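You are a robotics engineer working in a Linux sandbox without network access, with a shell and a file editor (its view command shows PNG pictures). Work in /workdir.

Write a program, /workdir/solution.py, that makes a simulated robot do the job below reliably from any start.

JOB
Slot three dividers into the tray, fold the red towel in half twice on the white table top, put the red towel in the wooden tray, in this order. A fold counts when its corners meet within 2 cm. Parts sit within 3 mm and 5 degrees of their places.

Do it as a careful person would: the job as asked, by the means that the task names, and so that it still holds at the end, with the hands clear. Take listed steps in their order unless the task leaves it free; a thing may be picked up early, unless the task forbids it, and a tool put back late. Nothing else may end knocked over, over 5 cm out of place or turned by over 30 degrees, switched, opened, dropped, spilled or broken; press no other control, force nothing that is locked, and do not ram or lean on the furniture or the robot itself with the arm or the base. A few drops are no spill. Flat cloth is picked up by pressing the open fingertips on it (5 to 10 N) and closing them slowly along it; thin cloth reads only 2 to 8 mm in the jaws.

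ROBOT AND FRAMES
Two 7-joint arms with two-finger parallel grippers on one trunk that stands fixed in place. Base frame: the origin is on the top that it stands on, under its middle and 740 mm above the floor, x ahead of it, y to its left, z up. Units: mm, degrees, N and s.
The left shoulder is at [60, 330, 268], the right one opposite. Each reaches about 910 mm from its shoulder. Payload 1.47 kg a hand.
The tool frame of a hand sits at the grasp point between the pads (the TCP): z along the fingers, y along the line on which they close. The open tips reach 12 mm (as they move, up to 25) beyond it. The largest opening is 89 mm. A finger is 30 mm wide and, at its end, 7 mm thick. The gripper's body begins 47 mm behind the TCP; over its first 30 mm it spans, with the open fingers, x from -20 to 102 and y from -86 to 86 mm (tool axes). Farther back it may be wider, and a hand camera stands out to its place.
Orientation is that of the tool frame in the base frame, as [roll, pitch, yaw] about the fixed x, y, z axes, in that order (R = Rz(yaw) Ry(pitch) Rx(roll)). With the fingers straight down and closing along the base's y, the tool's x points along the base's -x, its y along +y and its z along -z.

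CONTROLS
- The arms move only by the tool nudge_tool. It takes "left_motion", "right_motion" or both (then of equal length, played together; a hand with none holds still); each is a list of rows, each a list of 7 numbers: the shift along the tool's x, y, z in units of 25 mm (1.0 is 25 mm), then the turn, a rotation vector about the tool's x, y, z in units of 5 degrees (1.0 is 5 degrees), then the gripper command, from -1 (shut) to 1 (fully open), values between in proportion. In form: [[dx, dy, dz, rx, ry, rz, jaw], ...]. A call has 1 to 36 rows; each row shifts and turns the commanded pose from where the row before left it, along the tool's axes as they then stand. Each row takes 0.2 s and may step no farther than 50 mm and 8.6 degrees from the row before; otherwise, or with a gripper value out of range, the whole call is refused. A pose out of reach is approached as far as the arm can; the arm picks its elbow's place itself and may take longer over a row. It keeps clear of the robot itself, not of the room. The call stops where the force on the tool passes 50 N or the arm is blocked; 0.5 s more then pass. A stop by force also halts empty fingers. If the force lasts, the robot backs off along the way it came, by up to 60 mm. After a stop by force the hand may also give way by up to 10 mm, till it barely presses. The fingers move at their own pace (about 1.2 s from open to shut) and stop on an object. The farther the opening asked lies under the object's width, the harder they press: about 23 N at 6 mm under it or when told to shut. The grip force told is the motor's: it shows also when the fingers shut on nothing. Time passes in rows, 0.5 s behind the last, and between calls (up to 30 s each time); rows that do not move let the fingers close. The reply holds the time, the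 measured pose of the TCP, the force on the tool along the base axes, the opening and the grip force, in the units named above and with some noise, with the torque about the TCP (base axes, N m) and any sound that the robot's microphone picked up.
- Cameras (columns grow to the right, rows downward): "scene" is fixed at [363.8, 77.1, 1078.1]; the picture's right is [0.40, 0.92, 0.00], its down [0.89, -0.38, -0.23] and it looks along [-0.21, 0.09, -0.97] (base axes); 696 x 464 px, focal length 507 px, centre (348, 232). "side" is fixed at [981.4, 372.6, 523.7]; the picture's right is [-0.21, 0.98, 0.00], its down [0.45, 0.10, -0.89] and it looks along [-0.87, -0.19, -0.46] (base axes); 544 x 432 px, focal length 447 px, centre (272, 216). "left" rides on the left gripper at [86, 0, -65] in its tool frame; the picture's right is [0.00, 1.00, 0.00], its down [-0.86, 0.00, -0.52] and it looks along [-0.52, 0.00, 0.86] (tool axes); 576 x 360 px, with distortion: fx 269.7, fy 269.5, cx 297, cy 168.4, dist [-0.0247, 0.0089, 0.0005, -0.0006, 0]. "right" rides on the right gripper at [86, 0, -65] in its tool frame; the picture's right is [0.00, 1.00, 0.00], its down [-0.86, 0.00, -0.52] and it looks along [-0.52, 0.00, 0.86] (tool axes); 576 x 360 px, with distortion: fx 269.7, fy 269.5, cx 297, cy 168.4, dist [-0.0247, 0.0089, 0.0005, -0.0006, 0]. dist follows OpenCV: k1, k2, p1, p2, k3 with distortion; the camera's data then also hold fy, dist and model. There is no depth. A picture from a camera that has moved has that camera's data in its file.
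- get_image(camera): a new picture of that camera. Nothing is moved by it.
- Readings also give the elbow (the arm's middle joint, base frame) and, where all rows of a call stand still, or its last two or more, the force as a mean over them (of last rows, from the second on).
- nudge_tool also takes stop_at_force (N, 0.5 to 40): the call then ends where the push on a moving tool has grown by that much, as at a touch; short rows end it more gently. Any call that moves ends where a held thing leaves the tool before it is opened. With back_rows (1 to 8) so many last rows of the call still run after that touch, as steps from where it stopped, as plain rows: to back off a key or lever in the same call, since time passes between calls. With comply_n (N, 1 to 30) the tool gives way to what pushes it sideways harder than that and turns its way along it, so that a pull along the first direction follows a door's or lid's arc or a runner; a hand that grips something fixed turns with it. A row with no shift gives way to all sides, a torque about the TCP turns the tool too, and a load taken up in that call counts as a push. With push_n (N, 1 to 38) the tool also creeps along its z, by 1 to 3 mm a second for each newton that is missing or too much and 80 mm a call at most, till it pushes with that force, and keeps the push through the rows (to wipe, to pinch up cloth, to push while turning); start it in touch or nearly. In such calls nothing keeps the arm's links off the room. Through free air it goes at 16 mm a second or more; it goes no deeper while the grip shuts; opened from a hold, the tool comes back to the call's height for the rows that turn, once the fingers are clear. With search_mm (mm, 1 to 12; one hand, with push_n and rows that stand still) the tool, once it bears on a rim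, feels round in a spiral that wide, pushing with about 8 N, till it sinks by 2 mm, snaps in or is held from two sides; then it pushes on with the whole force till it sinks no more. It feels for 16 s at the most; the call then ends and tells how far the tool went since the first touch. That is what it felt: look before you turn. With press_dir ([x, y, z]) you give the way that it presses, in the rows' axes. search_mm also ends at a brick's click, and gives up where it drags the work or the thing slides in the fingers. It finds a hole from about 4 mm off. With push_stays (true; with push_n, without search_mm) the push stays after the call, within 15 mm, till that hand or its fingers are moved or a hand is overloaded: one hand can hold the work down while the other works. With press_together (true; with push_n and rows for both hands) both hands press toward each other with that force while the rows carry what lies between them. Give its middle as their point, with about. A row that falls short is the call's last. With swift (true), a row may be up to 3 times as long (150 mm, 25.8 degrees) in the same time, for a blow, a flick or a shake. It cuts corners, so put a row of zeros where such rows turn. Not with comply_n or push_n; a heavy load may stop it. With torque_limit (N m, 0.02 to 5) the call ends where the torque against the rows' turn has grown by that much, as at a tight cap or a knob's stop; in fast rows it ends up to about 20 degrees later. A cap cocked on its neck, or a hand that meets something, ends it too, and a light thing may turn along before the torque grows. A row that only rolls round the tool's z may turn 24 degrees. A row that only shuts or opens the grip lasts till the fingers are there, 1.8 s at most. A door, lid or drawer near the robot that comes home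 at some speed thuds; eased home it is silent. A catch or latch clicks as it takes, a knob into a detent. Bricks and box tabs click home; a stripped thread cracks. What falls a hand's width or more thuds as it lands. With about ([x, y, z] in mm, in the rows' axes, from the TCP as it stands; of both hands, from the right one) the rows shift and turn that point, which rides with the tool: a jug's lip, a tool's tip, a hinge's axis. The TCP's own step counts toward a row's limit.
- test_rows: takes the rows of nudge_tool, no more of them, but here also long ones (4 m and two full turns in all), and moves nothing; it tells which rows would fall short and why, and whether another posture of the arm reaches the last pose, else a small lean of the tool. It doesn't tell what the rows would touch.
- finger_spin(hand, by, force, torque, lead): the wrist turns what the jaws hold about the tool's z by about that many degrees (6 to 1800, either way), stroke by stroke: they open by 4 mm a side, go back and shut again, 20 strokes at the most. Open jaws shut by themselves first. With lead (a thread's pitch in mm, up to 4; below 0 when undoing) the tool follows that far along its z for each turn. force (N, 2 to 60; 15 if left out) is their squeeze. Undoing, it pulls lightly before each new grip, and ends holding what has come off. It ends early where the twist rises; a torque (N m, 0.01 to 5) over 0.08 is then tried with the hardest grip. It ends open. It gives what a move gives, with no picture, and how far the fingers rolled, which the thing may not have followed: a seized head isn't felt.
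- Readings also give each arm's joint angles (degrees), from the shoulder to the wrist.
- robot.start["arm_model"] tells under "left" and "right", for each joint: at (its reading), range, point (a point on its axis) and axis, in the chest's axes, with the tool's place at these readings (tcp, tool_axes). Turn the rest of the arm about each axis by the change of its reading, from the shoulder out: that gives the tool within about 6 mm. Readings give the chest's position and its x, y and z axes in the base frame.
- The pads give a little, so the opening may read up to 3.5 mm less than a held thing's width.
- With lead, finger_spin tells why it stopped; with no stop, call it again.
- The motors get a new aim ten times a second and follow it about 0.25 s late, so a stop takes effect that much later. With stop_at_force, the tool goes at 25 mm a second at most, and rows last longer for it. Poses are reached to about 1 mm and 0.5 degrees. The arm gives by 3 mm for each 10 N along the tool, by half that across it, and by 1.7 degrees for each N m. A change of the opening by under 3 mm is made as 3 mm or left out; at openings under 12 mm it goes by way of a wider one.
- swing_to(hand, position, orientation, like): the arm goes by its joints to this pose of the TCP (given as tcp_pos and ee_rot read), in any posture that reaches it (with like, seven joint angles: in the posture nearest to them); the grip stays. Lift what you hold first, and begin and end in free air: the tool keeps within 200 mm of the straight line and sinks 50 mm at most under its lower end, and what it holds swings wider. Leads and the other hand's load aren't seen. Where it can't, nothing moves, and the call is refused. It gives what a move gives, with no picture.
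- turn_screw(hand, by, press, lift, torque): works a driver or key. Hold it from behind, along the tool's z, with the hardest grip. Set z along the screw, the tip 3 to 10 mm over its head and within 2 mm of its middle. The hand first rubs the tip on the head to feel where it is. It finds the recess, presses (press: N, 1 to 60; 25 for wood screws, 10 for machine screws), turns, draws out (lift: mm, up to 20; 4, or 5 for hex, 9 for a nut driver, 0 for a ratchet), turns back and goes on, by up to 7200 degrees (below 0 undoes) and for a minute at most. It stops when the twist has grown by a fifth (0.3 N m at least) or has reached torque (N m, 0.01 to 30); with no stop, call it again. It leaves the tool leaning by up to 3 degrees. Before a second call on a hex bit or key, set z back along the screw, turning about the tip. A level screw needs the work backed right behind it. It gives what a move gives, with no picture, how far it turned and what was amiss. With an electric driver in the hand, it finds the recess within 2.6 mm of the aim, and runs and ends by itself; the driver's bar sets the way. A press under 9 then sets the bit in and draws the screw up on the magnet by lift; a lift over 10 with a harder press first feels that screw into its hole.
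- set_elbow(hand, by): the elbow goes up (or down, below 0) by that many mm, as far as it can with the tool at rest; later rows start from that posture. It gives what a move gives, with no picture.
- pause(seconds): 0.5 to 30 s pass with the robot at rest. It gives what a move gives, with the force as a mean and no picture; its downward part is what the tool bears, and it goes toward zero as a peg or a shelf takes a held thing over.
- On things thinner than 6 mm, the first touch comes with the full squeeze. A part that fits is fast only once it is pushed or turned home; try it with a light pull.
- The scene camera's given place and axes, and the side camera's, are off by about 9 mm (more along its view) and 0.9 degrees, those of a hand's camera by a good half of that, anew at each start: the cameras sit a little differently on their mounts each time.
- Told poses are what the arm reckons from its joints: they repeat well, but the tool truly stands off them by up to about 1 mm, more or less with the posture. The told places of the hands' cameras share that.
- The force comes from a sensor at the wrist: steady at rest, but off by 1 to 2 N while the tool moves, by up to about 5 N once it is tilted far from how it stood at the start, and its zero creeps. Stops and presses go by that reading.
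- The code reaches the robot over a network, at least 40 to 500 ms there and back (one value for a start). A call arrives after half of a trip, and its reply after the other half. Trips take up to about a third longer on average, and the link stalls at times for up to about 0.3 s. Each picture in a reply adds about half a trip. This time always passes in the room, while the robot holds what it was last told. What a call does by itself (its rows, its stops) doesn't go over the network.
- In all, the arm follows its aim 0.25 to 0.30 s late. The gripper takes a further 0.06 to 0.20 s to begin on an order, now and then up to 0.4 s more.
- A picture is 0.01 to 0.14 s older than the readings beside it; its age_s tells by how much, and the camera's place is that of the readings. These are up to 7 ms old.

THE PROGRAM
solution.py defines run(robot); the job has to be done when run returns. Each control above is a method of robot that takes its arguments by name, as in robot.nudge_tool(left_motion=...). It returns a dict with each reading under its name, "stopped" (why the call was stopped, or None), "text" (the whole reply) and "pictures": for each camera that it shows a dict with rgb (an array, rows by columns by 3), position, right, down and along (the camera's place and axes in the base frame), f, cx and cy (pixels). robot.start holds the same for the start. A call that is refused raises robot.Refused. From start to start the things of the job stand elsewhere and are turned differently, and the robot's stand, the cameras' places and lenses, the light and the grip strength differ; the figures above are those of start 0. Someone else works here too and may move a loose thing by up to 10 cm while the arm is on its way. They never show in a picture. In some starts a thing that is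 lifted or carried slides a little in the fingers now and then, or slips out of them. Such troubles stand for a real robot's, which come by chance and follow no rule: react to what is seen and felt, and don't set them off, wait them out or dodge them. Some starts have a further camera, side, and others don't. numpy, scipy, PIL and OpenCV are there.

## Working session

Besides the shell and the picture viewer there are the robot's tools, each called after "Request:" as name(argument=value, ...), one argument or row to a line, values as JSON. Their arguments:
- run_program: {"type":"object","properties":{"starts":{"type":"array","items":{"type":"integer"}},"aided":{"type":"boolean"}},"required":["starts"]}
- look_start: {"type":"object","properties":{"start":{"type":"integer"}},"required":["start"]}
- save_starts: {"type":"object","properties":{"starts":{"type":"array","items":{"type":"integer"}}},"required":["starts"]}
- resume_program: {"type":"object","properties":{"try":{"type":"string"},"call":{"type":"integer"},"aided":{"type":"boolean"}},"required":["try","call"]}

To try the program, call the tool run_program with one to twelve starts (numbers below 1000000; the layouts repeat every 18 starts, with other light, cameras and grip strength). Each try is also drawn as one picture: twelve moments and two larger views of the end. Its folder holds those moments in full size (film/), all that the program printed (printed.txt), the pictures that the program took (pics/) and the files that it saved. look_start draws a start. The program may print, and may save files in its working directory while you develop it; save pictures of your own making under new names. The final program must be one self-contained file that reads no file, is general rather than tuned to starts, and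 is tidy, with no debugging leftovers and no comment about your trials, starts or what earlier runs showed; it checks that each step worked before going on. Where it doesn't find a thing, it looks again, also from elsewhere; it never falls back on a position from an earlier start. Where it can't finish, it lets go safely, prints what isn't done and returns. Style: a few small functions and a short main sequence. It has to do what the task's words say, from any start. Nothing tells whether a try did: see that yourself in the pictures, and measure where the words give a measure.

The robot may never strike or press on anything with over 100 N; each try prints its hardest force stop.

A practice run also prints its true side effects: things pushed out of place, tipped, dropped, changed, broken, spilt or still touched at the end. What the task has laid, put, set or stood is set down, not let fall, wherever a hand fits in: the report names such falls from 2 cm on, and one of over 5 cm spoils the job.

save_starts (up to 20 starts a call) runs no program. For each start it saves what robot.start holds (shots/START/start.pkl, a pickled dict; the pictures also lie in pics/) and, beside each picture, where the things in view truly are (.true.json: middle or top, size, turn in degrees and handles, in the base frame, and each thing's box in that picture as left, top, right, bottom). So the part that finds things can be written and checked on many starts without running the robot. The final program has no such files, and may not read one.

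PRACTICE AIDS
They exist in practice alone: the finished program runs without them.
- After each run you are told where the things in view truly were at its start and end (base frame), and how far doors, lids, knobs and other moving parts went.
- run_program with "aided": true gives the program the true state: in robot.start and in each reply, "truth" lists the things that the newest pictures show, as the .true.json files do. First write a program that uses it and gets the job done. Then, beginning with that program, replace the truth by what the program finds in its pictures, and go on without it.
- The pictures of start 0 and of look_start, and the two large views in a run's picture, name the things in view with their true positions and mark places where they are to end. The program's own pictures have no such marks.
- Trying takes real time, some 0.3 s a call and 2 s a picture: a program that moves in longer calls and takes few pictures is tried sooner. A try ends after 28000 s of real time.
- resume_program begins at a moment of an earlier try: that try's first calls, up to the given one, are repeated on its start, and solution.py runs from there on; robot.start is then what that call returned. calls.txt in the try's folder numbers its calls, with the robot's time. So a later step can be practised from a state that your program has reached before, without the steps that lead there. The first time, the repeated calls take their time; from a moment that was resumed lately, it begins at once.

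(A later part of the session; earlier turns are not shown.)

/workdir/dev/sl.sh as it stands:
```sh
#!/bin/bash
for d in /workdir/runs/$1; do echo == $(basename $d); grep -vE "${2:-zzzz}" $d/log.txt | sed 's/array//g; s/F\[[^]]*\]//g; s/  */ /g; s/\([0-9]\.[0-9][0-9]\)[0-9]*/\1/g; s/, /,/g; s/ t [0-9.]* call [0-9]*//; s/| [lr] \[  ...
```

```bash
cd /workdir; for d in runs/127_start*; do echo == $(basename $d); grep -E "^DIVIDERS|^ATTEMPT|^SETBACK|^NEAT|^FOLDED|^STOWED|^packet|seepacket|^names|^flap|^rect|pressed home|Late|Error|^REFUSED|^ELBOW|^STOP" $d/log.txt | sed -e 's/array//g; s/F\[[^]]*\]//g; s/  */ /g; s/\([0-9]\.[0-9]\)[0-9]*/\1/g; s/, /,/g; s/np.float64//g; s/Corner(point=//; s/ t [0-9.]* call [0-9]*//' | cut -c1-130; done
```

```text
== 127_start18
STOP 39.0 stopped in row 5 (left hand): the held thing left the tool; the commanded pose is now the measured one
SETBACK a divider was missed 39.0 21
STOP 109.5 stopped in row 6 (left hand): the held thing left the tool; the commanded pose is now the measured one
SETBACK a divider was missed 109.5 57
DIVIDERS 204.8 105
ATTEMPT 1 204.8 105
flap left ([401.1,200.8]),inward=-177.0,name=1,flaw=0.7,gap=1.3) 363.2
flap left ([403.8,232.9]),inward=-168.5,name=0,flaw=0.6,gap=4.2) 491.3
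flap right ([401.9,100. ]),inward=174.7,name=3,flaw=0.5,gap=0.0) 570.2
 if rig.state['t'] > CAP: raise Late()
<run_path>.Late
== 127_start20
DIVIDERS 132.5 78
ATTEMPT 1 132.5 78
flap right None,inward=0,name=0,flaw=inf,gap=0) 213.4
flap right ([ 349.5,-229. ]),inward=168.3,name=3,flaw=1.5,gap=2.8) 291.0
flap right ([ 400.7,-212.3]),inward=171.8,name=3,flaw=0.6,gap=2.8) 364.6
flap left ([384. ,-76.2]),inward=-172.5,name=0,flaw=0.5,gap=4.0) 438.9
names {'right': 1,'left': 0} 289
rect [ 307.9 -156.2] -2.9 [209.4 322.4] 0.9
 T #51 seepacket ([[422,-181,22],[420,-212,8],[435,-206,6],[435,-209,19]],0.2,31.0,'spread',34)
packet [ 319.8 -142.8] 7.3 [215.2 160.6] 0.9 [ 435.4 -208.6] [ 7.5 15. ] 0.9
 T #55 seepacket ([[430,-196,10],[422,-213,7],[437,-206,4],[438,-213,14]],0.2,23.0,'spread',19)
packet [ 321. -144.3] 7.2 [214.5 163.3] 0.9 [ 438.2 -211.8] [ 6.6 17.8] 0.4
 T #57 seepacket ([[431,-198,11],[423,-213,7],[438,-207,4],[439,-214,15]],0.2,23.0,'spread',18)
packet [ 322.2 -145.1] 7.0 [214.7 163.7] 0.9 [ 439.2 -213.3] [ 5.2 19.3] 0.4
NEAT 2
FOLDED True 714.0 395
NEAT 2
 T #62 seepacket ([[212,-643,16],[192,-647,11],[202,-648,14],[202,-648,31]],0.1,62.0,'spread',22)
packet [ 148.5 -560. ] -11.9 [160. 161.8] 0.9 [ 209.9 -655.1] [-1. 13.5] 0.7
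TypeError: list indices must be integers or slices,not list
== 127_start22
 S pressed home | l [492 487 440 20 0 0] w88.8 | r [ 256 -552 96 -90 0 0] w0.0 stopped in row 7 (right hand): the force on the too
SETBACK a divider slid in the fingers 137.6 90
DIVIDERS 186.9 115
ATTEMPT 1 186.9 115
flap right ([ 388.9,-245.7]),inward=163.4,name=3,flaw=0.6,gap=1.4) 308.4
names {'left': 2,'right': 3} 218
rect [ 303.8 -153. ] -1.3 [217.4 323.5] 0.9
 T #45 seepacket ([[435,-212,3],[434,-205,18],[431,-192,16],[427,-213,1]],0.2,30.0,'spread',26)
packet [ 327.8 -135. ] 2.4 [208.2 157.5] 0.9 [ 434.5 -209. ] [ 2. 14.9] 0.6
 T #49 seepacket ([[432,-238,3],[432,-237,9],[431,-225,12],[424,-238,1]],0.2,17.0,'spread',18)
packet [ 333.6 -150.8] -3.4 [207.4 156.3] 0.9 [ 432.3 -235.3] [ 1.9 11.9] 0.4
NEAT 1
FOLDED True 561.7 313
NEAT 1
 T #54 seepacket ([[230,-631,9],[230,-629,14],[219,-622,19],[225,-625,7]],0.2,37.0,'spread',17)
packet [ 133.6 -551.7] 0.9 [196. 156.9] 0.9 [ 230.6 -630.9] [11.7 9.4] 0.6
NEAT 1.4
STOWED True 613.7 345
NEAT 1.4
== 127_start23
DIVIDERS 136.2 78
ATTEMPT 1 136.2 78
STOP 155.6 stopped in row 9 (right hand): the held thing left the tool; the commanded pose is now the measured one
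flap right ([ 368.1,-216.1]),inward=173.8,name=3,flaw=0.6,gap=16.2) 291.0
STOP 315.0 stopped in row 11 (left hand): the held thing left the tool; the commanded pose is now the measured one
flap left ([396. ,-66.4]),inward=-169.5,name=0,flaw=0.6,gap=2.8) 365.3
STOP 391.0 stopped in row 8 (left hand): the held thing left the tool; the commanded pose is now the measured one
SETBACK the towel slipped or was out of reach 391.0 212
ATTEMPT 1.1 391.0 213
STOP 431.2 stopped in row 7 (right hand): the held thing left the tool; the commanded pose is now the measured one
SETBACK the towel slipped or was out of reach 435.7 236
ATTEMPT 1.2 435.7 237
 if rig.state['t'] > CAP: raise Late()
<run_path>.Late
== 127_start25
DIVIDERS 133.2 77
ATTEMPT 1 133.2 77
flap right ([ 396.8,-194.1]),inward=177.0,name=3,flaw=0.7,gap=2.8) 257.2
REFUSED left [ 333.6 -165. 155.4 0. 15. 0. ]
SETBACK the hand did not reach the towel 309.1 180
ATTEMPT 1.1 309.1 181
flap right ([ 323.2,-258.3]),inward=162.0,name=0,flaw=1.9,gap=11.5) 395.4
flap right ([ 389. ,-212.2]),inward=171.2,name=3,flaw=0.8,gap=1.7) 450.9
flap left ([403.7,-93.8]),inward=-174.5,name=0,flaw=0.5,gap=2.8) 522.4
SETBACK the towel slipped or was out of reach 549.7 326
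ATTEMPT 1.2 549.7 327
 if rig.state['t'] > CAP: raise Late()
<run_path>.Late
== 127_start27
STOP 72.4 stopped in row 6 (left hand): the held thing left the tool; the commanded pose is now the measured one
SETBACK a divider was missed 72.4 44
SETBACK a divider slid in the fingers 112.5 68
 S pressed home | l [110 544 96 91 0 0] w0.0 | r [ 493 -487 440 -20 0 0] w88.7 stopped in row 7 (left hand): the force on the tool
ELBOW swing_to left [-176.8,150.0,270.0] [-40,-99,-17,179,-30,90,48]
STOP 164.6 stopped (left hand): the arm was blocked (forearm on something outside); the commanded pose is now the measured one
 S pressed home | l [109 542 78 91 0 0] w0.0 | r [ 493 -487 440 -20 0 0] w88.7 stopped in row 10 (left hand): the force on the too
DIVIDERS 232.8 140
ATTEMPT 1 232.8 140
flap left ([403.4,199.9]),inward=-175.1,name=1,flaw=0.7,gap=1.5) 346.4
flap right ([369.9,60.1]),inward=167.9,name=2,flaw=0.5,gap=1.6) 422.6
STOP 507.8 stopped in row 12 (left hand): the held thing left the tool; the commanded pose is now the measured one
names {'left': 3,'right': 2} 283
rect [306.5 152.6] 0.6 [212.7 322.1] 0.9
 T #49 seepacket ([[435,200,8],[433,204,18],[431,180,25],[435,199,1]],0.2,25.0,'spread',30)
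packet [326.8 133.2] -5.2 [205.4 157.8] 0.9 [433.9 202.7] [-1.5 10.5] 1.1
 T #53 seepacket ([[436,198,6],[436,205,11],[436,192,12],[435,197,1]],0.2,19.0,'spread',13)
packet [326.8 132.1] -5.5 [204.8 159.9] 0.9 [436.3 202.5] [-1. 13.5] 0.4
 T #55 seepacket ([[437,197,6],[437,204,11],[436,192,11],[436,196,1]],0.2,20.0,'spread',12)
packet [327.1 134.2] -8.0 [206.1 158.5] 0.9 [437.1 201.5] [-1.5 12. ] 0.5
NEAT 1
FOLDED True 707.0 388
NEAT 1
 T #60 seepacket ([[357,630,11],[362,633,16],[366,624,16],[367,611,7]],0.2,39.0,'spread',24)
packet [276.3 545.5] 5.0 [189.7 161.9] 0.9 [365. 633.1] [-0.8 10.6] 0.3
NEAT 1
STOWED True 759.0 420
NEAT 1
== 127_start28
DIVIDERS 135.5 78
ATTEMPT 1 135.5 78
flap left ([349.2,216.6]),inward=-172.9,name=1,flaw=0.9,gap=1.6) 259.8
flap right ([395.3,79.4]),inward=173.7,name=2,flaw=0.5,gap=4.3) 333.0
names {'left': 3,'right': 2} 224
rect [300. 154.5] 3.3 [212.9 322.6] 0.9
 T #41 seepacket ([[434,196,2],[431,210,10],[428,177,24],[429,199,1]],0.2,26.0,'spread',35)
packet [325.3 135.3] -6.3 [206.4 158.5] 0.9 [433.2 206.6] [ 1. 15.] 0.9
 T #45 seepacket ([[435,200,3],[435,215,6],[432,200,11],[430,202,1]],0.2,22.0,'spread',16)
packet [327.6 141.1] -7.5 [207.2 161.4] 0.9 [436.5 211.9] [ 1. 13.5] 0.3
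 T #47 seepacket ([[435,202,3],[435,216,6],[432,203,10],[431,204,1]],0.2,22.0,'spread',14)
packet [327.8 141.9] -6.3 [205.9 161. ] 0.9 [435.8 213.5] [ 0. 13.5] 0.3
NEAT 1.2
FOLDED True 607.2 329
NEAT 1.2
 T #52 seepacket ([[356,634,10],[356,645,11],[362,629,14],[353,632,7]],0.2,34.0,'spread',17)
packet [271. 553.4] 5.4 [194.2 165.3] 0.9 [360.1 645.8] [-1.7 18.2] 0.3
NEAT 1.6
STOWED True 660.1 361
NEAT 1.6
== 127_start30
REFUSED right [218.7 230.4 170. -22. 20. 0. ]
REFUSED right [234.7 268.9 170. -24. 20. 0. ]
DIVIDERS 147.4 81
ATTEMPT 1 147.4 81
flap right ([ 368.6,-214.7]),inward=173.6,name=3,flaw=0.6,gap=2.8) 292.6
flap left ([389.3,-68.5]),inward=-170.3,name=0,flaw=0.6,gap=3.0) 366.6
STOP 387.1 stopped in row 3 (left hand): the held thing left the tool; the commanded pose is now the measured one
names {'right': 1,'left': 0} 246
rect [ 308.6 -157.3] -2.4 [208.5 322.2] 0.9
 T #49 seepacket ([[427,-168,28],[419,-212,1],[442,-199,2],[440,-216,10]],0.2,30.0,'spread',52)
packet [ 329.5 -144.1] 6.6 [211.2 169.8] 0.9 [ 442.5 -214.2] [ 6. 24.] 1.2
 T #53 seepacket ([[438,-212,14],[420,-230,2],[444,-216,1],[447,-235,11]],0.2,32.0,'spread',28)
packet [ 331.4 -167.9] 8.9 [210.6 166.3] 0.9 [ 447.6 -233.3] [ 0.7 21. ] 0.5
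 T #55 seepacket ([[439,-213,15],[421,-230,2],[444,-216,1],[448,-235,10]],0.2,32.0,'spread',28)
packet [ 331.3 -167.9] 9.8 [210.4 167.3] 0.9 [ 447.5 -232.6] [ 0.7 21. ] 0.5
NEAT 2
FOLDED True 659.8 351
NEAT 2
 T #60 seepacket ([[228,-615,25],[209,-625,7],[224,-629,9],[224,-645,17]],0.2,37.0,'spread',31)
packet [ 130.5 -555.4] -3.5 [203.7 169.9] 0.9 [ 227.8 -647.5] [ 4.5 24. ] 1.1
NEAT 2
STOWED True 711.7 383
NEAT 2
== 127_start32
REFUSED right [145.5 206.4 143.2 22.7 0.4 0. ]
STOP 85.2 stopped in row 6 (right hand): the held thing left the tool; the commanded pose is now the measured one
SETBACK a divider was missed 85.2 47
REFUSED right [ 44.1 204.8 170. 24. 20. 0. ]
REFUSED left [319.8 480. 400. -0. 10. 0. ]
SETBACK a divider was missed by the other hand 260.3 131
DIVIDERS 313.2 157
ATTEMPT 1 313.2 157
STOP 334.6 stopped in row 12 (right hand): the held thing left the tool; the commanded pose is now the measured one
flap right ([ 368.1,-243.9]),inward=165.1,name=3,flaw=0.6,gap=14.3) 444.8
names {'left': 2,'right': 3} 261
rect [ 303.5 -155.2] -2.8 [217.2 320.3] 0.9
 T #51 seepacket ([[434,-207,1],[423,-202,18],[423,-183,25],[409,-197,3]],0.2,27.0,'spread',35)
packet [ 325.6 -134.1] 3.3 [208.9 157.4] 0.9 [ 434.4 -207.8] [ 6. 13.5] 1.1
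 T #55 seepacket ([[436,-206,1],[433,-210,15],[430,-197,12],[411,-196,3]],0.2,17.0,'spread',28)
packet [ 326.8 -134.8] 3.9 [206.4 158.8] 0.9 [ 435.7 -208.7] [ 4.5 15. ] 0.4
 T #57 seepacket ([[436,-206,1],[433,-209,15],[430,-196,12],[411,-196,2]],0.2,17.0,'spread',28)
packet [ 326.3 -134.1] 3.1 [206.7 159.2] 0.9 [ 434.6 -208.7] [ 3.6 16.4] 0.4
NEAT 1.4
FOLDED True 710.9 365
NEAT 1.4
 T #60 seepacket ([[440,-205,1],[437,-208,15],[426,-196,11],[415,-195,3]],0.2,22.0,'spread',28)
packet [ 331.5 -134.5] 3.2 [205.7 156.9] 0.9 [ 439.4 -207.7] [12.5 14.6] 0.5
NEAT 1.6
 T #64 seepacket ([[180,-630,15],[173,-627,30],[170,-618,19],[173,-614,15]],0.1,56.0,'spread',19)
packet [ 120.9 -551.4] 5.0 [140.8 166. ] 0.9 [ 188. -630.4] [13.5 15. ] 1.6
TypeError: list indices must be integers or slices,not list
== 127_start33
DIVIDERS 128.7 78
ATTEMPT 1 128.7 78
flap right ([ 392.1,-189.9]),inward=176.6,name=3,flaw=0.6,gap=4.3) 265.0
names {'left': 2,'right': 3} 193
rect [ 304.1 -155.2] -2.7 [216.1 321.7] 0.9
 T #42 seepacket ([[431,-222,3],[430,-218,15],[424,-186,21],[426,-220,1]],0.2,23.0,'spread',40)
packet [ 330.2 -139.5] -0.0 [208.3 157. ] 0.9 [ 432. -218.] [ 5.6 12.2] 1.0
 T #46 seepacket ([[433,-219,3],[433,-218,11],[428,-202,18],[428,-217,1]],0.2,18.0,'spread',23)
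packet [ 330.2 -138.9] 0.0 [206.3 157.8] 0.9 [ 432.6 -217. ] [ 1.9 11.9] 0.5
NEAT 1
FOLDED True 519.6 287
NEAT 1
 T #49 seepacket ([[440,-217,3],[440,-216,12],[429,-201,18],[435,-215,1]],0.2,21.0,'spread',24)
packet [ 339. -138.1] 0.0 [204. 153.8] 0.9 [ 440. -215.] [12.4 10.1] 0.8
NEAT 1.4
 T #53 seepacket ([[198,-635,7],[202,-633,16],[184,-625,24],[201,-627,7]],0.2,49.0,'spread',24)
packet [ 110.9 -553. ] -0.7 [190. 159.3] 0.9 [ 203.5 -635.3] [13.8 8.5] 1.7
NEAT 2
STOWED True 601.7 333
NEAT 2
== 127_start34
 S pressed home | l [492 488 440 20 0 0] w88.8 | r [ 328 -602 96 -90 0 0] w0.0 stopped in row 7 (right hand): the force on the too
DIVIDERS 201.9 100
ATTEMPT 1 201.9 100
flap right ([ 376.8,-238. ]),inward=165.5,name=3,flaw=0.7,gap=1.5) 328.1
names {'left': 2,'right': 3} 194
rect [ 303.3 -155.1] -2.4 [218.4 323.3] 0.9
 T #39 seepacket ([[443,-208,1],[443,-210,14],[433,-187,20],[425,-217,1]],0.2,28.0,'spread',36)
packet [ 332.7 -136.8] 3.8 [212.1 161.3] 0.9 [ 443.5 -212. ] [ 9. 21.] 0.5
 T #43 seepacket ([[442,-209,1],[443,-213,12],[433,-194,12],[423,-218,1]],0.2,26.0,'spread',28)
packet [ 332.4 -138.4] 4.6 [210. 162.8] 0.9 [ 443. -212.5] [ 9. 21.] 0.4
 T #45 seepacket ([[442,-208,1],[444,-212,12],[434,-193,11],[424,-218,1]],0.2,26.0,'spread',28)
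packet [ 332.6 -138.3] 4.9 [210.4 163. ] 0.9 [ 443.8 -212.3] [ 6.8 22.3] 0.4
NEAT 2
FOLDED True 626.5 300
NEAT 2
 T #48 seepacket ([[441,-209,1],[442,-213,12],[428,-195,9],[422,-219,1]],0.2,25.0,'spread',26)
packet [ 333.9 -136.9] 2.9 [206.4 161.7] 0.9 [ 442.3 -213.5] [14.2 20.5] 0.4
NEAT 2
 T #50 seepacket ([[436,-210,1],[437,-214,12],[421,-196,12],[416,-220,1]],0.2,29.0,'spread',26)
packet [ 334. -138.3] 2.8 [196.5 160.3] 0.9 [ 436.6 -214.7] [16.5 19.5] 0.4
NEAT 3
 T #52 seepacket ([[433,-210,1],[434,-213,12],[417,-196,11],[414,-219,1]],0.2,28.0,'spread',25)
packet [ 329.7 -138.4] 3.6 [196.9 161.7] 0.9 [ 433.8 -214.4] [16.5 21. ] 0.3
NEAT 3
 T #54 seepacket ([[431,-211,1],[432,-215,11],[415,-197,12],[411,-220,1]],0.2,38.0,'spread',25)
packet [ 335.8 -138. ] 3.2 [183.6 163.7] 0.9 [ 431.7 -215.7] [17.3 20.1] 0.3
NEAT 3
SETBACK the folded towel was not caught 755.7 361
ATTEMPT 1.1 755.7 362
 if rig.state['t'] > CAP: raise Late()
<run_path>.Late
== 127_start35
STOP 48.1 stopped (left hand): the held thing left the tool; the commanded pose is now the measured one
SETBACK a divider slipped 48.1 24
 S pressed home | l [ 74 551 96 90 0 0] w0.0 | r [ 493 -487 440 -20 0 0] w40.0 stopped in row 7 (left hand): the force on the tool
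REFUSED left [ 69.6 510.5 170. 90. 20. 0. ]
ELBOW nudge_tool left [-171.1,161.9,184.0] [-41,-115,-30,180,-45,101,44]
STOP 197.5 stopped in row 6 (left hand): the held thing left the tool; the commanded pose is now the measured one
SETBACK a divider was missed 197.5 93
REFUSED left [ 68.6 503.5 170. 90. 20. 0. ]
ELBOW nudge_tool left [-162.0,152.1,182.0] [-43,-115,-28,181,-42,101,42]
ELBOW swing_to left [-173.8,162.0,191.0] [-41,-113,-32,181,-47,99,45]
 S pressed home | l [ 73 547 78 91 0 0] w0.0 | r [ 493 -487 440 -20 0 0] w40.0 
DIVIDERS 333.5 164
ATTEMPT 1 333.5 164
flap left ([403. ,222.4]),inward=-171.1,name=1,flaw=0.6,gap=1.4) 495.0
STOP 562.4 stopped in row 12 (right hand): the held thing left the tool; the commanded pose is now the measured one
names {'right': 0,'left': 1} 276
rect [304.3 155.6] 3.2 [207.1 321.7] 0.9
 T #54 seepacket ([[418,192,23],[418,203,1],[420,207,3],[423,213,12]],0.2,25.0,'spread',25)
packet [312.4 136.7] -3.9 [210.1 162.7] 0.9 [422.2 210.8] [ 1.5 13.5] 0.6
 T #58 seepacket ([[423,206,10],[419,208,1],[422,213,3],[426,219,8]],0.2,22.0,'spread',14)
packet [314.2 141.2] -3.4 [210.1 165.3] 0.9 [423.9 217.5] [ 1.5 12. ] 0.4
 T #60 seepacket ([[424,207,10],[420,209,1],[423,214,3],[426,220,9]],0.2,22.0,'spread',14)
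packet [315.1 142.2] -3.4 [210.4 164.7] 0.9 [424.2 217.8] [-1.1 12. ] 0.4
NEAT 1
FOLDED True 795.0 381
NEAT 1
 T #65 seepacket ([[371,620,16],[365,622,7],[365,630,9],[369,633,15]],0.2,32.0,'spread',14)
packet [265.5 548.5] 0.0 [207. 167.] 0.9 [369.8 633. ] [ 0.5 15. ] 0.3
NEAT 1.4
STOWED True 857.3 413
NEAT 1.4
```

```bash
cd /workdir; for d in runs/127_start* runs/111_start*; do echo == $(basename $d); grep -E "^names|^ends| double |firstfold|^rect|^seen|secondfold" $d/log.txt | sed -e 's/array//g; s/F\[[^]]*\]//g; s/  */ /g; s/\([0-9]\.[0-9]\)[0-9]*/\1/g; s/, /,/g; s/np.float64//g; s/ t [0-9.]* call [0-9]*//' | awk '/secondfold/{n++; if(n>1) next} /^names/{n=0} {print}' | grep -v "^seen\|^rect" | cut -c1-120; done
```

```text
== 127_start18
== 127_start20
names {'right': 1,'left': 0} 289
 T #45 firstfold ([[226,1,12],[188,-316,10],[530,-342,6],[553,-18,1]],0.8,16.0,'spread',471)
ends {'left': ([342.8,-27. ]),'right': ([ 322.1,-299. ])} -4.3 317.8
 T #46 double ([[515,9,29],[502,-312,26],[537,-312,27],[515,10,24]],0.0,242.0,'spread',322)
 T #47 secondfold ([[406,-1,1],[393,-324,6],[403,-325,8],[420,-1,1]],0.5,20.0,'spread',324)
== 127_start22
names {'left': 2,'right': 3} 218
 T #39 firstfold ([[481,-317,1],[481,5,1],[208,12,2],[126,-281,1]],0.8,24.0,'spread',455)
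ends {'left': ([333.2,-18. ]),'right': ([ 331.5,-289. ])} -0.3 316.0
 T #40 double ([[515,-315,27],[510,8,26],[509,12,24],[511,-309,24]],0.0,243.0,'spread',327)
 T #41 secondfold ([[409,-321,2],[411,4,14],[383,4,6],[407,-314,1]],0.5,22.0,'spread',326)
== 127_start23
== 127_start25
== 127_start27
names {'left': 3,'right': 2} 283
 T #43 firstfold ([[457,338,-82],[442,19,-101],[144,15,5],[181,312,4]],0.7,27.0,'spread',458)
ends {'left': ([318.6,292. ]),'right': ([337.9,21. ])} 4.0 316.7
 T #44 double ([[530,316,24],[520,-8,26],[516,-5,28],[499,312,24]],0.0,242.0,'spread',324)
 T #45 secondfold ([[410,319,9],[413,-5,4],[410,-4,1],[410,318,1]],0.5,10.0,'spread',324)
== 127_start28
names {'left': 3,'right': 2} 224
 T #35 firstfold ([[476,335,-79],[450,22,-107],[229,-6,3],[205,310,3]],0.6,13.0,'spread',428)
ends {'left': ([317.3,296. ]),'right': ([339.5,24. ])} 4.6 317.9
 T #36 double ([[543,308,26],[529,-7,24],[521,-9,29],[498,308,28]],0.0,242.0,'spread',317)
 T #37 secondfold ([[395,325,5],[413,2,11],[408,0,1],[394,323,1]],0.5,11.0,'spread',325)
== 127_start30
names {'right': 1,'left': 0} 246
 T #43 firstfold ([[247,0,6],[213,-298,2],[492,-364,2],[539,-43,1]],0.8,19.0,'spread',438)
ends {'left': ([330.4,-32.8]),'right': ([ 289.3,-301.4])} -8.6 316.6
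 T #44 double ([[505,9,28],[494,-305,30],[506,-312,24],[508,5,30]],0.0,242.0,'spread',321)
 T #45 secondfold ([[405,0,1],[393,-323,1],[404,-326,1],[419,-3,1]],0.5,19.0,'spread',326)
== 127_start32
names {'left': 2,'right': 3} 261
 T #45 firstfold ([[537,-294,1],[488,-5,5],[119,1,1],[163,-304,1]],0.8,32.0,'spread',511)
ends {'left': ([335.3,-20. ]),'right': ([ 333.2,-290. ])} -0.4 315.0
 T #46 double ([[516,-314,25],[513,4,33],[510,9,24],[520,-303,35]],0.0,243.0,'spread',323)
 T #47 secondfold ([[397,-326,5],[407,-7,3],[414,-1,1],[385,-311,10]],0.5,20.0,'spread',325)
== 127_start33
names {'left': 2,'right': 3} 193
 T #36 firstfold ([[492,-315,1],[556,-2,1],[200,12,2],[132,-285,1]],0.8,27.0,'spread',509)
ends {'left': ([335.2,-20. ]),'right': ([ 335.1,-287. ])} -0.0 312.0
 T #37 double ([[519,-315,28],[521,9,24],[507,14,25],[514,-311,25]],0.0,243.0,'spread',329)
 T #38 secondfold ([[401,-325,2],[421,-1,1],[411,5,1],[398,-321,1]],0.5,19.0,'spread',330)
== 127_start34
names {'left': 2,'right': 3} 194
 T #33 firstfold ([[469,-280,1],[501,1,1],[217,5,3],[125,-298,1]],0.8,32.0,'spread',480)
ends {'left': ([332.3,-17. ]),'right': ([ 330.,-289.])} -0.5 317.0
 T #34 double ([[518,-312,27],[516,11,26],[514,10,25],[509,-311,25]],0.0,243.0,'spread',323)
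 T #35 secondfold ([[401,-324,2],[419,1,1],[408,1,1],[396,-321,1]],0.5,19.0,'spread',325)
== 127_start35
names {'right': 0,'left': 1} 276
 T #48 firstfold ([[123,0,1],[131,317,2],[441,321,-108],[449,1,-108]],0.7,13.0,'spread',464)
ends {'left': ([347.1,294. ]),'right': ([346.5,21. ])} -0.1 318.0
 T #49 double ([[505,-8,25],[511,311,29],[522,315,24],[515,-8,25]],0.0,243.0,'spread',323)
 T #50 secondfold ([[416,0,1],[397,323,1],[400,327,2],[417,3,5]],0.5,8.0,'spread',327)
== 111_start0
== 111_start10
== 111_start11
names {'left': 2,'right': 3} 175
 T #30 firstfold ([[487,-321,1],[481,-5,1],[186,4,14],[157,-313,1]],0.8,35.0,'spread',447)
ends {'left': ([332.1,-19. ]),'right': ([ 333.7,-288. ])} 0.3 314.0
 T #31 double ([[515,-316,26],[519,7,24],[518,11,23],[511,-311,24]],0.0,243.0,'spread',327)
 T #32 secondfold ([[413,-319,1],[417,4,1],[411,9,1],[406,-316,1]],0.5,18.0,'spread',328)
== 111_start13
names {'left': 3,'right': 2} 230
 T #38 firstfold ([[469,332,-81],[446,19,-108],[229,-6,3],[197,312,3]],0.6,15.0,'spread',422)
ends {'left': ([317.8,294.1]),'right': ([339.8,24.9])} 4.6 315.0
 T #39 double ([[537,311,29],[518,-8,24],[516,-8,30],[505,312,26]],0.0,243.0,'spread',320)
 T #40 secondfold ([[407,318,13],[415,-1,3],[408,-1,1],[407,321,2]],0.5,14.0,'spread',322)
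== 111_start14
names {'left': 2,'right': 3} 245
 T #41 firstfold ([[502,-326,7],[488,-7,1],[185,-2,23],[162,-306,1]],0.8,32.0,'spread',453)
ends {'left': ([331.9,-24. ]),'right': ([ 329.5,-292. ])} -0.5 313.0
 T #42 double ([[528,-313,25],[512,8,26],[504,10,27],[520,-303,33]],0.0,243.0,'spread',323)
 T #43 secondfold ([[406,-319,22],[417,2,1],[411,3,1],[390,-309,12]],0.5,22.0,'spread',322)
== 111_start17
names {'left': 3,'right': 2} 245
 T #42 firstfold ([[453,290,-72],[445,-29,-69],[163,42,14],[180,292,2]],0.7,42.0,'spread',422)
ends {'left': ([305.3,267. ]),'right': ([302.,1.])} -0.7 311.0
 T #43 double ([[521,310,24],[522,-12,24],[519,-7,30],[500,311,27]],0.0,242.0,'spread',323)
 T #44 secondfold ([[403,320,2],[419,-4,3],[412,-3,1],[402,322,1]],0.5,10.0,'spread',326)
== 111_start2
names {'left': 2,'right': 3} 238
 T #40 firstfold ([[548,-311,6],[481,-5,1],[191,7,4],[127,-292,1]],0.8,31.0,'spread',478)
ends {'left': ([333.6,-20. ]),'right': ([ 330.8,-289. ])} -0.5 314.0
 T #41 double ([[532,-312,26],[518,8,24],[513,12,23],[516,-310,24]],0.0,242.0,'spread',324)
 T #42 secondfold ([[404,-322,7],[418,0,1],[411,4,1],[399,-318,1]],0.5,17.0,'spread',326)
== 111_start3
names {'left': 3,'right': 2} 233
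 T #38 firstfold ([[466,339,-82],[448,25,-108],[232,-1,6],[191,296,2]],0.6,13.0,'spread',422)
ends {'left': ([318.8,299.1]),'right': ([341.7,28. ])} 4.8 317.0
 T #39 double ([[531,309,23],[520,-8,24],[512,-8,27],[495,292,37]],0.0,242.0,'spread',317)
 T #40 secondfold ([[405,318,7],[412,-2,5],[408,-2,1],[401,317,1]],0.5,13.0,'spread',320)
== 111_start4
== 111_start6
names {'left': 2,'right': 3} 206
 T #39 firstfold ([[478,-304,2],[496,-7,1],[200,16,2],[123,-284,1]],0.8,27.0,'spread',464)
ends {'left': ([332.4,-13. ]),'right': ([ 333.,-281.])} 0.1 313.0
 T #40 double ([[516,-315,27],[533,-4,37],[513,11,23],[515,-313,24]],0.0,242.0,'spread',326)
 T #41 secondfold ([[405,-322,1],[404,-11,17],[412,5,1],[400,-322,1]],0.5,18.0,'spread',327)
== 111_start7
== 111_start8
names {'right': 0,'left': 1} 194
 T #35 firstfold ([[123,-3,6],[123,312,1],[446,318,-108],[448,-3,-107]],0.7,7.0,'spread',469)
ends {'left': ([347.4,291. ]),'right': ([347.4,20. ])} -0.0 316.0
 T #36 double ([[501,-10,26],[517,310,24],[520,313,24],[515,-9,24]],0.0,243.0,'spread',323)
 T #37 secondfold ([[412,-10,1],[411,313,1],[411,316,3],[413,-7,3]],0.5,7.0,'spread',326)
```

```bash
cd /workdir; for s in 22 27 34 35; do echo == $s; sed -n '1,/^DIVIDERS/p' runs/127_start$s/log.txt | grep -E "^held|S down|pressed home|SETBACK|^seated|^divider|true tray" | sed -e 's/array//g; s/  */ /g; s/\([0-9]\.[0-9]\)[0-9]*/\1/g; s/, /,/g; s/np.float64//g' | awk '/^divider/{skip=3; print; next} skip>0 && /true/{skip--; next} {print}' | cut -c1-170; done | head -150; grep -h "S down" runs/127_start*/log.txt | grep lever | awk '{print $3}' | sort -n | tr '\n' ' '
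```

```text
== 22
seated 0.0 0.0 0.0
seated 0.0 0.0 0.0
seated 0.0 0.0 0.0
divider [157. 98.1 28.8] 0.6 Hold(hand='right',offset=30,pitch=0,by_edges=False) [186.9 96.6 53.8 -2.8 0.1 -0. ]
held [-29.8 -0. 24.3] [-0. -0.2 0. ] 0.8 place [ 326.6 -550.8 30. ]
 true tray [326.0,-556.0,171.0] -90.0 10 [-30.2 0.5 24. ]
 S down -0.6 lever -0.0 t 44.1 call 29 | l [492 487 440 20 0 0] F[-0.3,0.2,-0.2] w88.8 | r [ 327 -579 54 -90 0 0] F[-2.0,1.6,7.6] w5.9 
seated 1.0 -95.0 97.0
seated 0.0 0.0 0.0
seated 0.0 0.0 0.0
divider [158.7 138.2 28.9] 0.5 Hold(hand='right',offset=30,pitch=0,by_edges=False) [188.7 136.7 53.9 -2.8 -0. 0.1]
held [-29.5 0. 23.9] [-0. -0.2 -0. ] 0.8 place [ 291. -550.8 30. ]
 true tray [291.0,-556.0,172.0] -90.0 10 [-29.6 0.4 23.5]
 S down -0.6 lever -0.0 t 79.8 call 50 | l [492 487 440 20 0 0] F[-0.2,0.2,-0.1] w88.8 | r [ 291 -580 53 -90 0 0] F[-0.2,0.0,0.9] w5.9 stopped in row 13 (right hand): the
seated 1.0 -96.0 97.0
seated 1.0 -94.0 98.0
seated 0.0 0.0 0.0
divider [160.9 177.6 29.2] 0.5 Hold(hand='right',offset=30,pitch=0,by_edges=False) [190.9 176. 54.1 -3.1 -0.1 0. ]
held [-30.1 -0. 25.5] [ 0.1 0.5 -0.1] 0.9 place [ 255.6 -551.1 30. ]
 true tray [256.0,-555.0,170.0] -90.0 11 [-31. 0.6 25. ]
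 S down 10.8 lever -0.0 t 114.4 call 72 | l [492 487 440 20 0 0] F[0.0,0.0,-0.2] w88.8 | r [ 256 -581 66 -90 -1 0] F[0.2,-0.4,-0.1] w5.9 stopped in row 11 (right hand): t
 S pressed home t 120.8 call 77 | l [492 487 440 20 0 0] F[-0.1,0.0,-0.3] w88.8 | r [ 256 -552 96 -90 0 0] F[0.1,0.3,1.1] w0.0 stopped in row 7 (right hand): the force on
 true tray [256.0,-550.0,46.0] -90.0 10 
 true tray [291.0,-550.0,30.0] -90.0 0 
 true tray [326.0,-548.0,30.0] -89.0 0 
seated 1.0 -96.0 97.0
seated 1.0 -94.0 98.0
seated 1.0 -106.0 99.0
divider [ 256.5 -535.5 29. ] 0.6 Hold(hand='right',offset=30,pitch=0,by_edges=False) [ 256.9 -565.5 53.9 -89.3 -0. -0. ]
held [-17.2 -0.8 32.1] [ 0.5 -13.6 -0.7] 0.1 place [ 255.6 -550.3 30. ]
 true tray [256.0,-566.0,190.0] -90.0 1 [-15.9 0.6 7.7]
SETBACK a divider slid in the fingers 137.6 90
seated 1.0 -96.0 97.0
seated 1.0 -95.0 98.0
seated 0.0 0.0 0.0
divider [ 141.4 -551.6 28.9] 0.8 Hold(hand='right',offset=30,pitch=0,by_edges=False) [ 171.3 -551.5 53.9 0.2 0.1 -0. ]
held [-29. -0. 24.2] [ 0. -0.3 -0.1] 0.8 place [ 255.7 -550.2 30. ]
 true tray [257.0,-555.0,172.0] -90.0 10 [-29.3 -0.2 23.8]
 S down -0.5 lever -0.0 t 180.7 call 110 | l [492 487 440 20 0 0] F[-0.3,0.0,0.0] w88.8 | r [ 256 -578 54 -90 0 0] F[0.3,0.0,0.8] w5.9 stopped in row 12 (right hand): the
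seated 1.0 -95.0 97.0
seated 1.0 -94.0 98.0
seated 1.0 -96.0 97.0
== 27
seated 0.0 0.0 0.0
seated 0.0 0.0 0.0
seated 0.0 0.0 0.0
divider [322.7 -72.7 28.9] 0.8 Hold(hand='left',offset=30,pitch=0,by_edges=False) [350.8 -83.2 53.9 -20.3 0.1 0.1]
held [-30.5 -0.4 26.7] [-0.5 0.2 0.1] 0.6 place [ 73.3 550.4 30. ]
 true tray [74.0,554.0,172.0] -90.0 10 [-30.4 0.3 22.9]
 S down -3.2 lever 0.1 t 49.5 call 29 | l [ 74 579 53 90 0 0] F[-0.1,0.1,1.3] w6.1 | r [ 493 -487 440 -20 0 0] F[0.0,-0.3,0.3] w88.7 
seated 1.0 -97.0 97.0
seated 0.0 0.0 0.0
seated 0.0 0.0 0.0
divider [ 309.1 -111. 29.1] 0.8 Hold(hand='left',offset=30,pitch=0,by_edges=False) [ 337.3 -121.4 54.1 -20.2 -0. 0.1]
SETBACK a divider was missed 72.4 44
seated 1.0 -96.0 97.0
seated 0.0 0.0 0.0
seated 0.0 0.0 0.0
divider [ 314.9 -113. 28.3] 0.8 Hold(hand='left',offset=30,pitch=0,by_edges=False) [ 342.9 -123.4 53.5 -20.4 0.2 -0. ]
held [-27.3 -1.8 28. ] [1.3 8.8 1.3] 0.5 place [108.9 549.9 30. ]
 true tray [108.0,560.0,153.0] -90.0 27 [-27.3 0.3 42.4]
 S down 32.1 lever -0.1 t 110.1 call 65 | l [109 580 86 92 -9 -1] F[-0.3,1.5,1.5] w6.1 | r [ 493 -487 440 -20 0 0] F[0.3,-0.5,0.1] w88.7 stopped in row 6 (left hand): the
held [-27.4 -2. 26.8] [1.6 8.3 1.3] 0.4 place [109. 542.2 30. ]
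 true tray [108.0,560.0,153.0] -90.0 29 [-27.5 -0.6 43. ]
SETBACK a divider slid in the fingers 112.5 68
seated 1.0 -95.0 98.0
seated 0.0 0.0 0.0
seated 0.0 0.0 0.0
divider [279.8 550.7 29.7] 0.9 Hold(hand='left',offset=30,pitch=0,by_edges=False) [310. 550.8 54.5 0.4 -0.3 0.1]
held [-31.2 -0.5 30.5] [-0.6 1. 0.2] 0.6 place [108.7 542.1 30. ]
 true tray [108.0,545.0,170.0] -89.0 10 [-31.5 0.1 25.1]
 S down 4.9 lever 0.0 t 150.1 call 88 | l [109 572 65 92 -2 0] F[-0.3,-0.7,1.6] w6.1 | r [ 493 -487 440 -20 0 0] F[0.3,-0.3,0.1] w88.7 stopped in row 13 (left hand): the 
 S pressed home t 156.5 call 93 | l [110 544 96 91 0 0] F[-0.4,1.6,1.7] w0.0 | r [ 493 -487 440 -20 0 0] F[0.2,-0.3,-0.1] w88.7 stopped in row 7 (left hand): the force on
 true tray [295.0,-147.0,30.0] 160.0 0 
 true tray [109.0,541.0,46.0] -89.0 10 
 true tray [73.0,540.0,30.0] -88.0 0 
seated 1.0 -96.0 97.0
seated 1.0 -106.0 100.0
seated 0.0 0.0 0.0
divider [108.7 528.4 29. ] 0.8 Hold(hand='left',offset=30,pitch=0,by_edges=False) [107.9 558.4 54. 91.4 0. -0. ]
held [-17.1 -0.5 12.1] [-0.2 -8.6 0. ] 0.5 place [108.6 542.1 30. ]
 true tray [108.0,556.0,189.0] -88.0 0 [-17.2 0. 8. ]
 S down 4.2 lever -0.1 t 181.7 call 109 | l [109 556 49 91 8 0] F[0.0,0.7,0.9] w6.1 | r [ 493 -487 440 -20 0 0] F[0.5,-0.2,0.0] w88.7 stopped in row 13 (left hand): the f
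 S pressed home t 189.7 call 114 | l [109 542 78 91 0 0] F[0.0,0.0,2.1] w0.0 | r [ 493 -487 440 -20 0 0] F[0.4,-0.2,0.3] w88.7 stopped in row 10 (left hand): the force on
 true tray [295.0,-147.0,30.0] 160.0 0 
 true tray [109.0,541.0,30.0] -89.0 0 
 true tray [73.0,540.0,30.0] -88.0 0 
seated 1.0 -95.0 98.0
seated 1.0 -96.0 97.0
seated 0.0 0.0 0.0
divider [ 294.7 -148. 28.5] 0.7 Hold(hand='left',offset=30,pitch=0,by_edges=False) [ 322.7 -158.5 53.6 -20.3 0.2 0.2]
held [-29.4 -0.4 32.4] [-0.3 5.9 0.1] 0.5 place [144. 542.8 30. ]
 true tray [143.0,548.0,166.0] -88.0 15 [-29.9 0. 29.6]
 S down -2.9 lever 0.1 t 225.9 call 135 | l [143 575 56 92 -6 0] F[-1.0,-1.5,4.2] w6.1 | r [ 493 -487 440 -20 0 0] F[0.6,-0.3,0.1] w88.7 
seated 1.0 -96.0 98.0
seated 1.0 -96.0 97.0
seated 1.0 -95.0 98.0
== 34
seated 0.0 0.0 0.0
seated 0.0 0.0 0.0
seated 0.0 0.0 0.0
divider [183.9 95.5 29. ] 0.5 Hold(hand='right',offset=30,pitch=0,by_edges=False) [157.2 109.1 53.9 153. -0. 0. ]
held [-29.8 0. 24.2] [ 0.1 0.3 -0.1] 0.8 place [ 326.4 -601.1 30. ]
 true tray [326.0,-605.0,171.0] 90.0 10 [-30.6 0.5 23.8]
 S down 10.5 lever -0.0 t 62.7 call 30 | l [492 488 440 20 0 0] F[0.0,0.2,0.2] w88.8 | r [ 327 -630 65 -90 -1 0] F[-0.1,0.2,-0.4] w6.0 stopped in row 12 (right hand): the
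 S pressed home t 70.5 call 35 | l [492 488 440 20 0 0] F[-0.1,0.1,0.2] w88.8 | r [ 328 -602 96 -90 0 0] F[-0.3,-0.1,1.1] w0.0 stopped in row 7 (right hand): the force on
 true tray [202.0,131.0,30.0] -27.0 0 
 true tray [327.0,-600.0,46.0] 90.0 10 
 true tray [166.0,60.0,30.0] -27.0 0 
seated 1.0 -106.0 100.0
seated 0.0 0.0 0.0
seated 0.0 0.0 0.0
divider [ 326.8 -585.8 28.8] 0.5 Hold(hand='right',offset=30,pitch=0,by_edges=False) [ 326.9 -615.8 53.8 -89.8 -0.1 0. ]
held [-16.6 0.1 10. ] [-0.1 -8.6 -0.2] 0.7 place [ 326.6 -600.6 30. ]
 true tray [327.0,-617.0,189.0] 90.0 1 [-15.4 -0.2 8.7]
 S down -1.6 lever 0.1 t 98.0 call 51 | l [492 488 440 20 0 0] F[0.0,0.0,0.1] w88.8 | r [ 327 -615 41 -90 9 0] F[-0.6,1.4,4.0] w6.0 
seated 1.0 -105.0 98.0
seated 0.0 0.0 0.0
seated 0.0 0.0 0.0
divider [202.1 131.3 29. ] 0.4 Hold(hand='right',offset=30,pitch=0,by_edges=False) [175.3 144.9 53.9 153.1 -0. -0. ]
held [-29.6 -0. 24.6] [ 0. -0. -0.1] 0.8 place [ 291. -600.8 30. ]
 true tray [291.0,-605.0,172.0] 90.0 10 [-30.2 0.1 23.6]
 S down -1.3 lever 0.1 t 146.2 call 73 | l [492 488 440 20 0 0] F[0.1,-0.2,0.1] w88.8 | r [ 292 -630 53 -90 0 0] F[-0.8,1.3,5.4] w6.0 
seated 1.0 -94.0 98.0
seated 1.0 -95.0 97.0
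seated 0.0 0.0 0.0
divider [165.7 60.6 29.1] 0.5 Hold(hand='right',offset=30,pitch=0,by_edges=False) [139. 74.2 54.1 153.2 0.1 0.1]
held [-29.9 -0.1 25.1] [ 0.1 -0. 0. ] 0.8 place [ 256.2 -600.5 30. ]
 true tray [256.0,-605.0,171.0] 90.0 10 [-30. 0.5 24.2]
 S down -1.1 lever -0.0 t 194.5 call 95 | l [492 488 440 20 0 0] F[0.0,-0.2,0.2] w88.8 | r [ 256 -630 54 -90 0 0] F[-0.9,1.3,8.3] w6.0 
seated 1.0 -95.0 98.0
seated 1.0 -96.0 97.0
seated 1.0 -95.0 98.0
== 35
seated 0.0 0.0 0.0
seated 0.0 0.0 0.0
seated 0.0 0.0 0.0
divider [ 322.4 -190.6 26.7] 0.7 Hold(hand='left',offset=30,pitch=0,by_edges=False) [ 351.2 -198.5 51.8 -15.3 0.2 0. ]
SETBACK a divider slipped 48.1 24
seated 0.0 0.0 0.0
seated 0.0 0.0 0.0
seated 0.0 0.0 0.0
divider [241.5 526.8 26.9] 0.8 Hold(hand='left',offset=30,pitch=0,by_edges=True) [258.3 555.1 41.4 56.3 -9.8 -6.8]
 true tray [301.0,-268.0,30.0] 165.0 0 
 true tray [312.0,-229.0,30.0] 165.0 0 
 true tray [311.0,-6.0,144.0] -7.0 45 
 true tray [301.0,-268.0,30.0] 165.0 0 
 true tray [312.0,-229.0,30.0] 165.0 0 
 true tray [309.0,-1.0,145.0] 180.0 4 
-3.9 -3.5 -3.2 -3.0 -2.9 -1.8 -1.6 -1.3 -1.3 -1.3 -1.3 -1.1 -1.1 -1.1 -1.1 -1.1 -1.0 -1.0 -1.0 -0.9 -0.9 -0.8 -0.7 -0.6 -0.6 -0.5 -0.4 -0.3 -0.3 0.0 0.1 0.3 0.5 1.6 4.2 4.9 6.4 7.0 10.5 10.8 32.1 
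```

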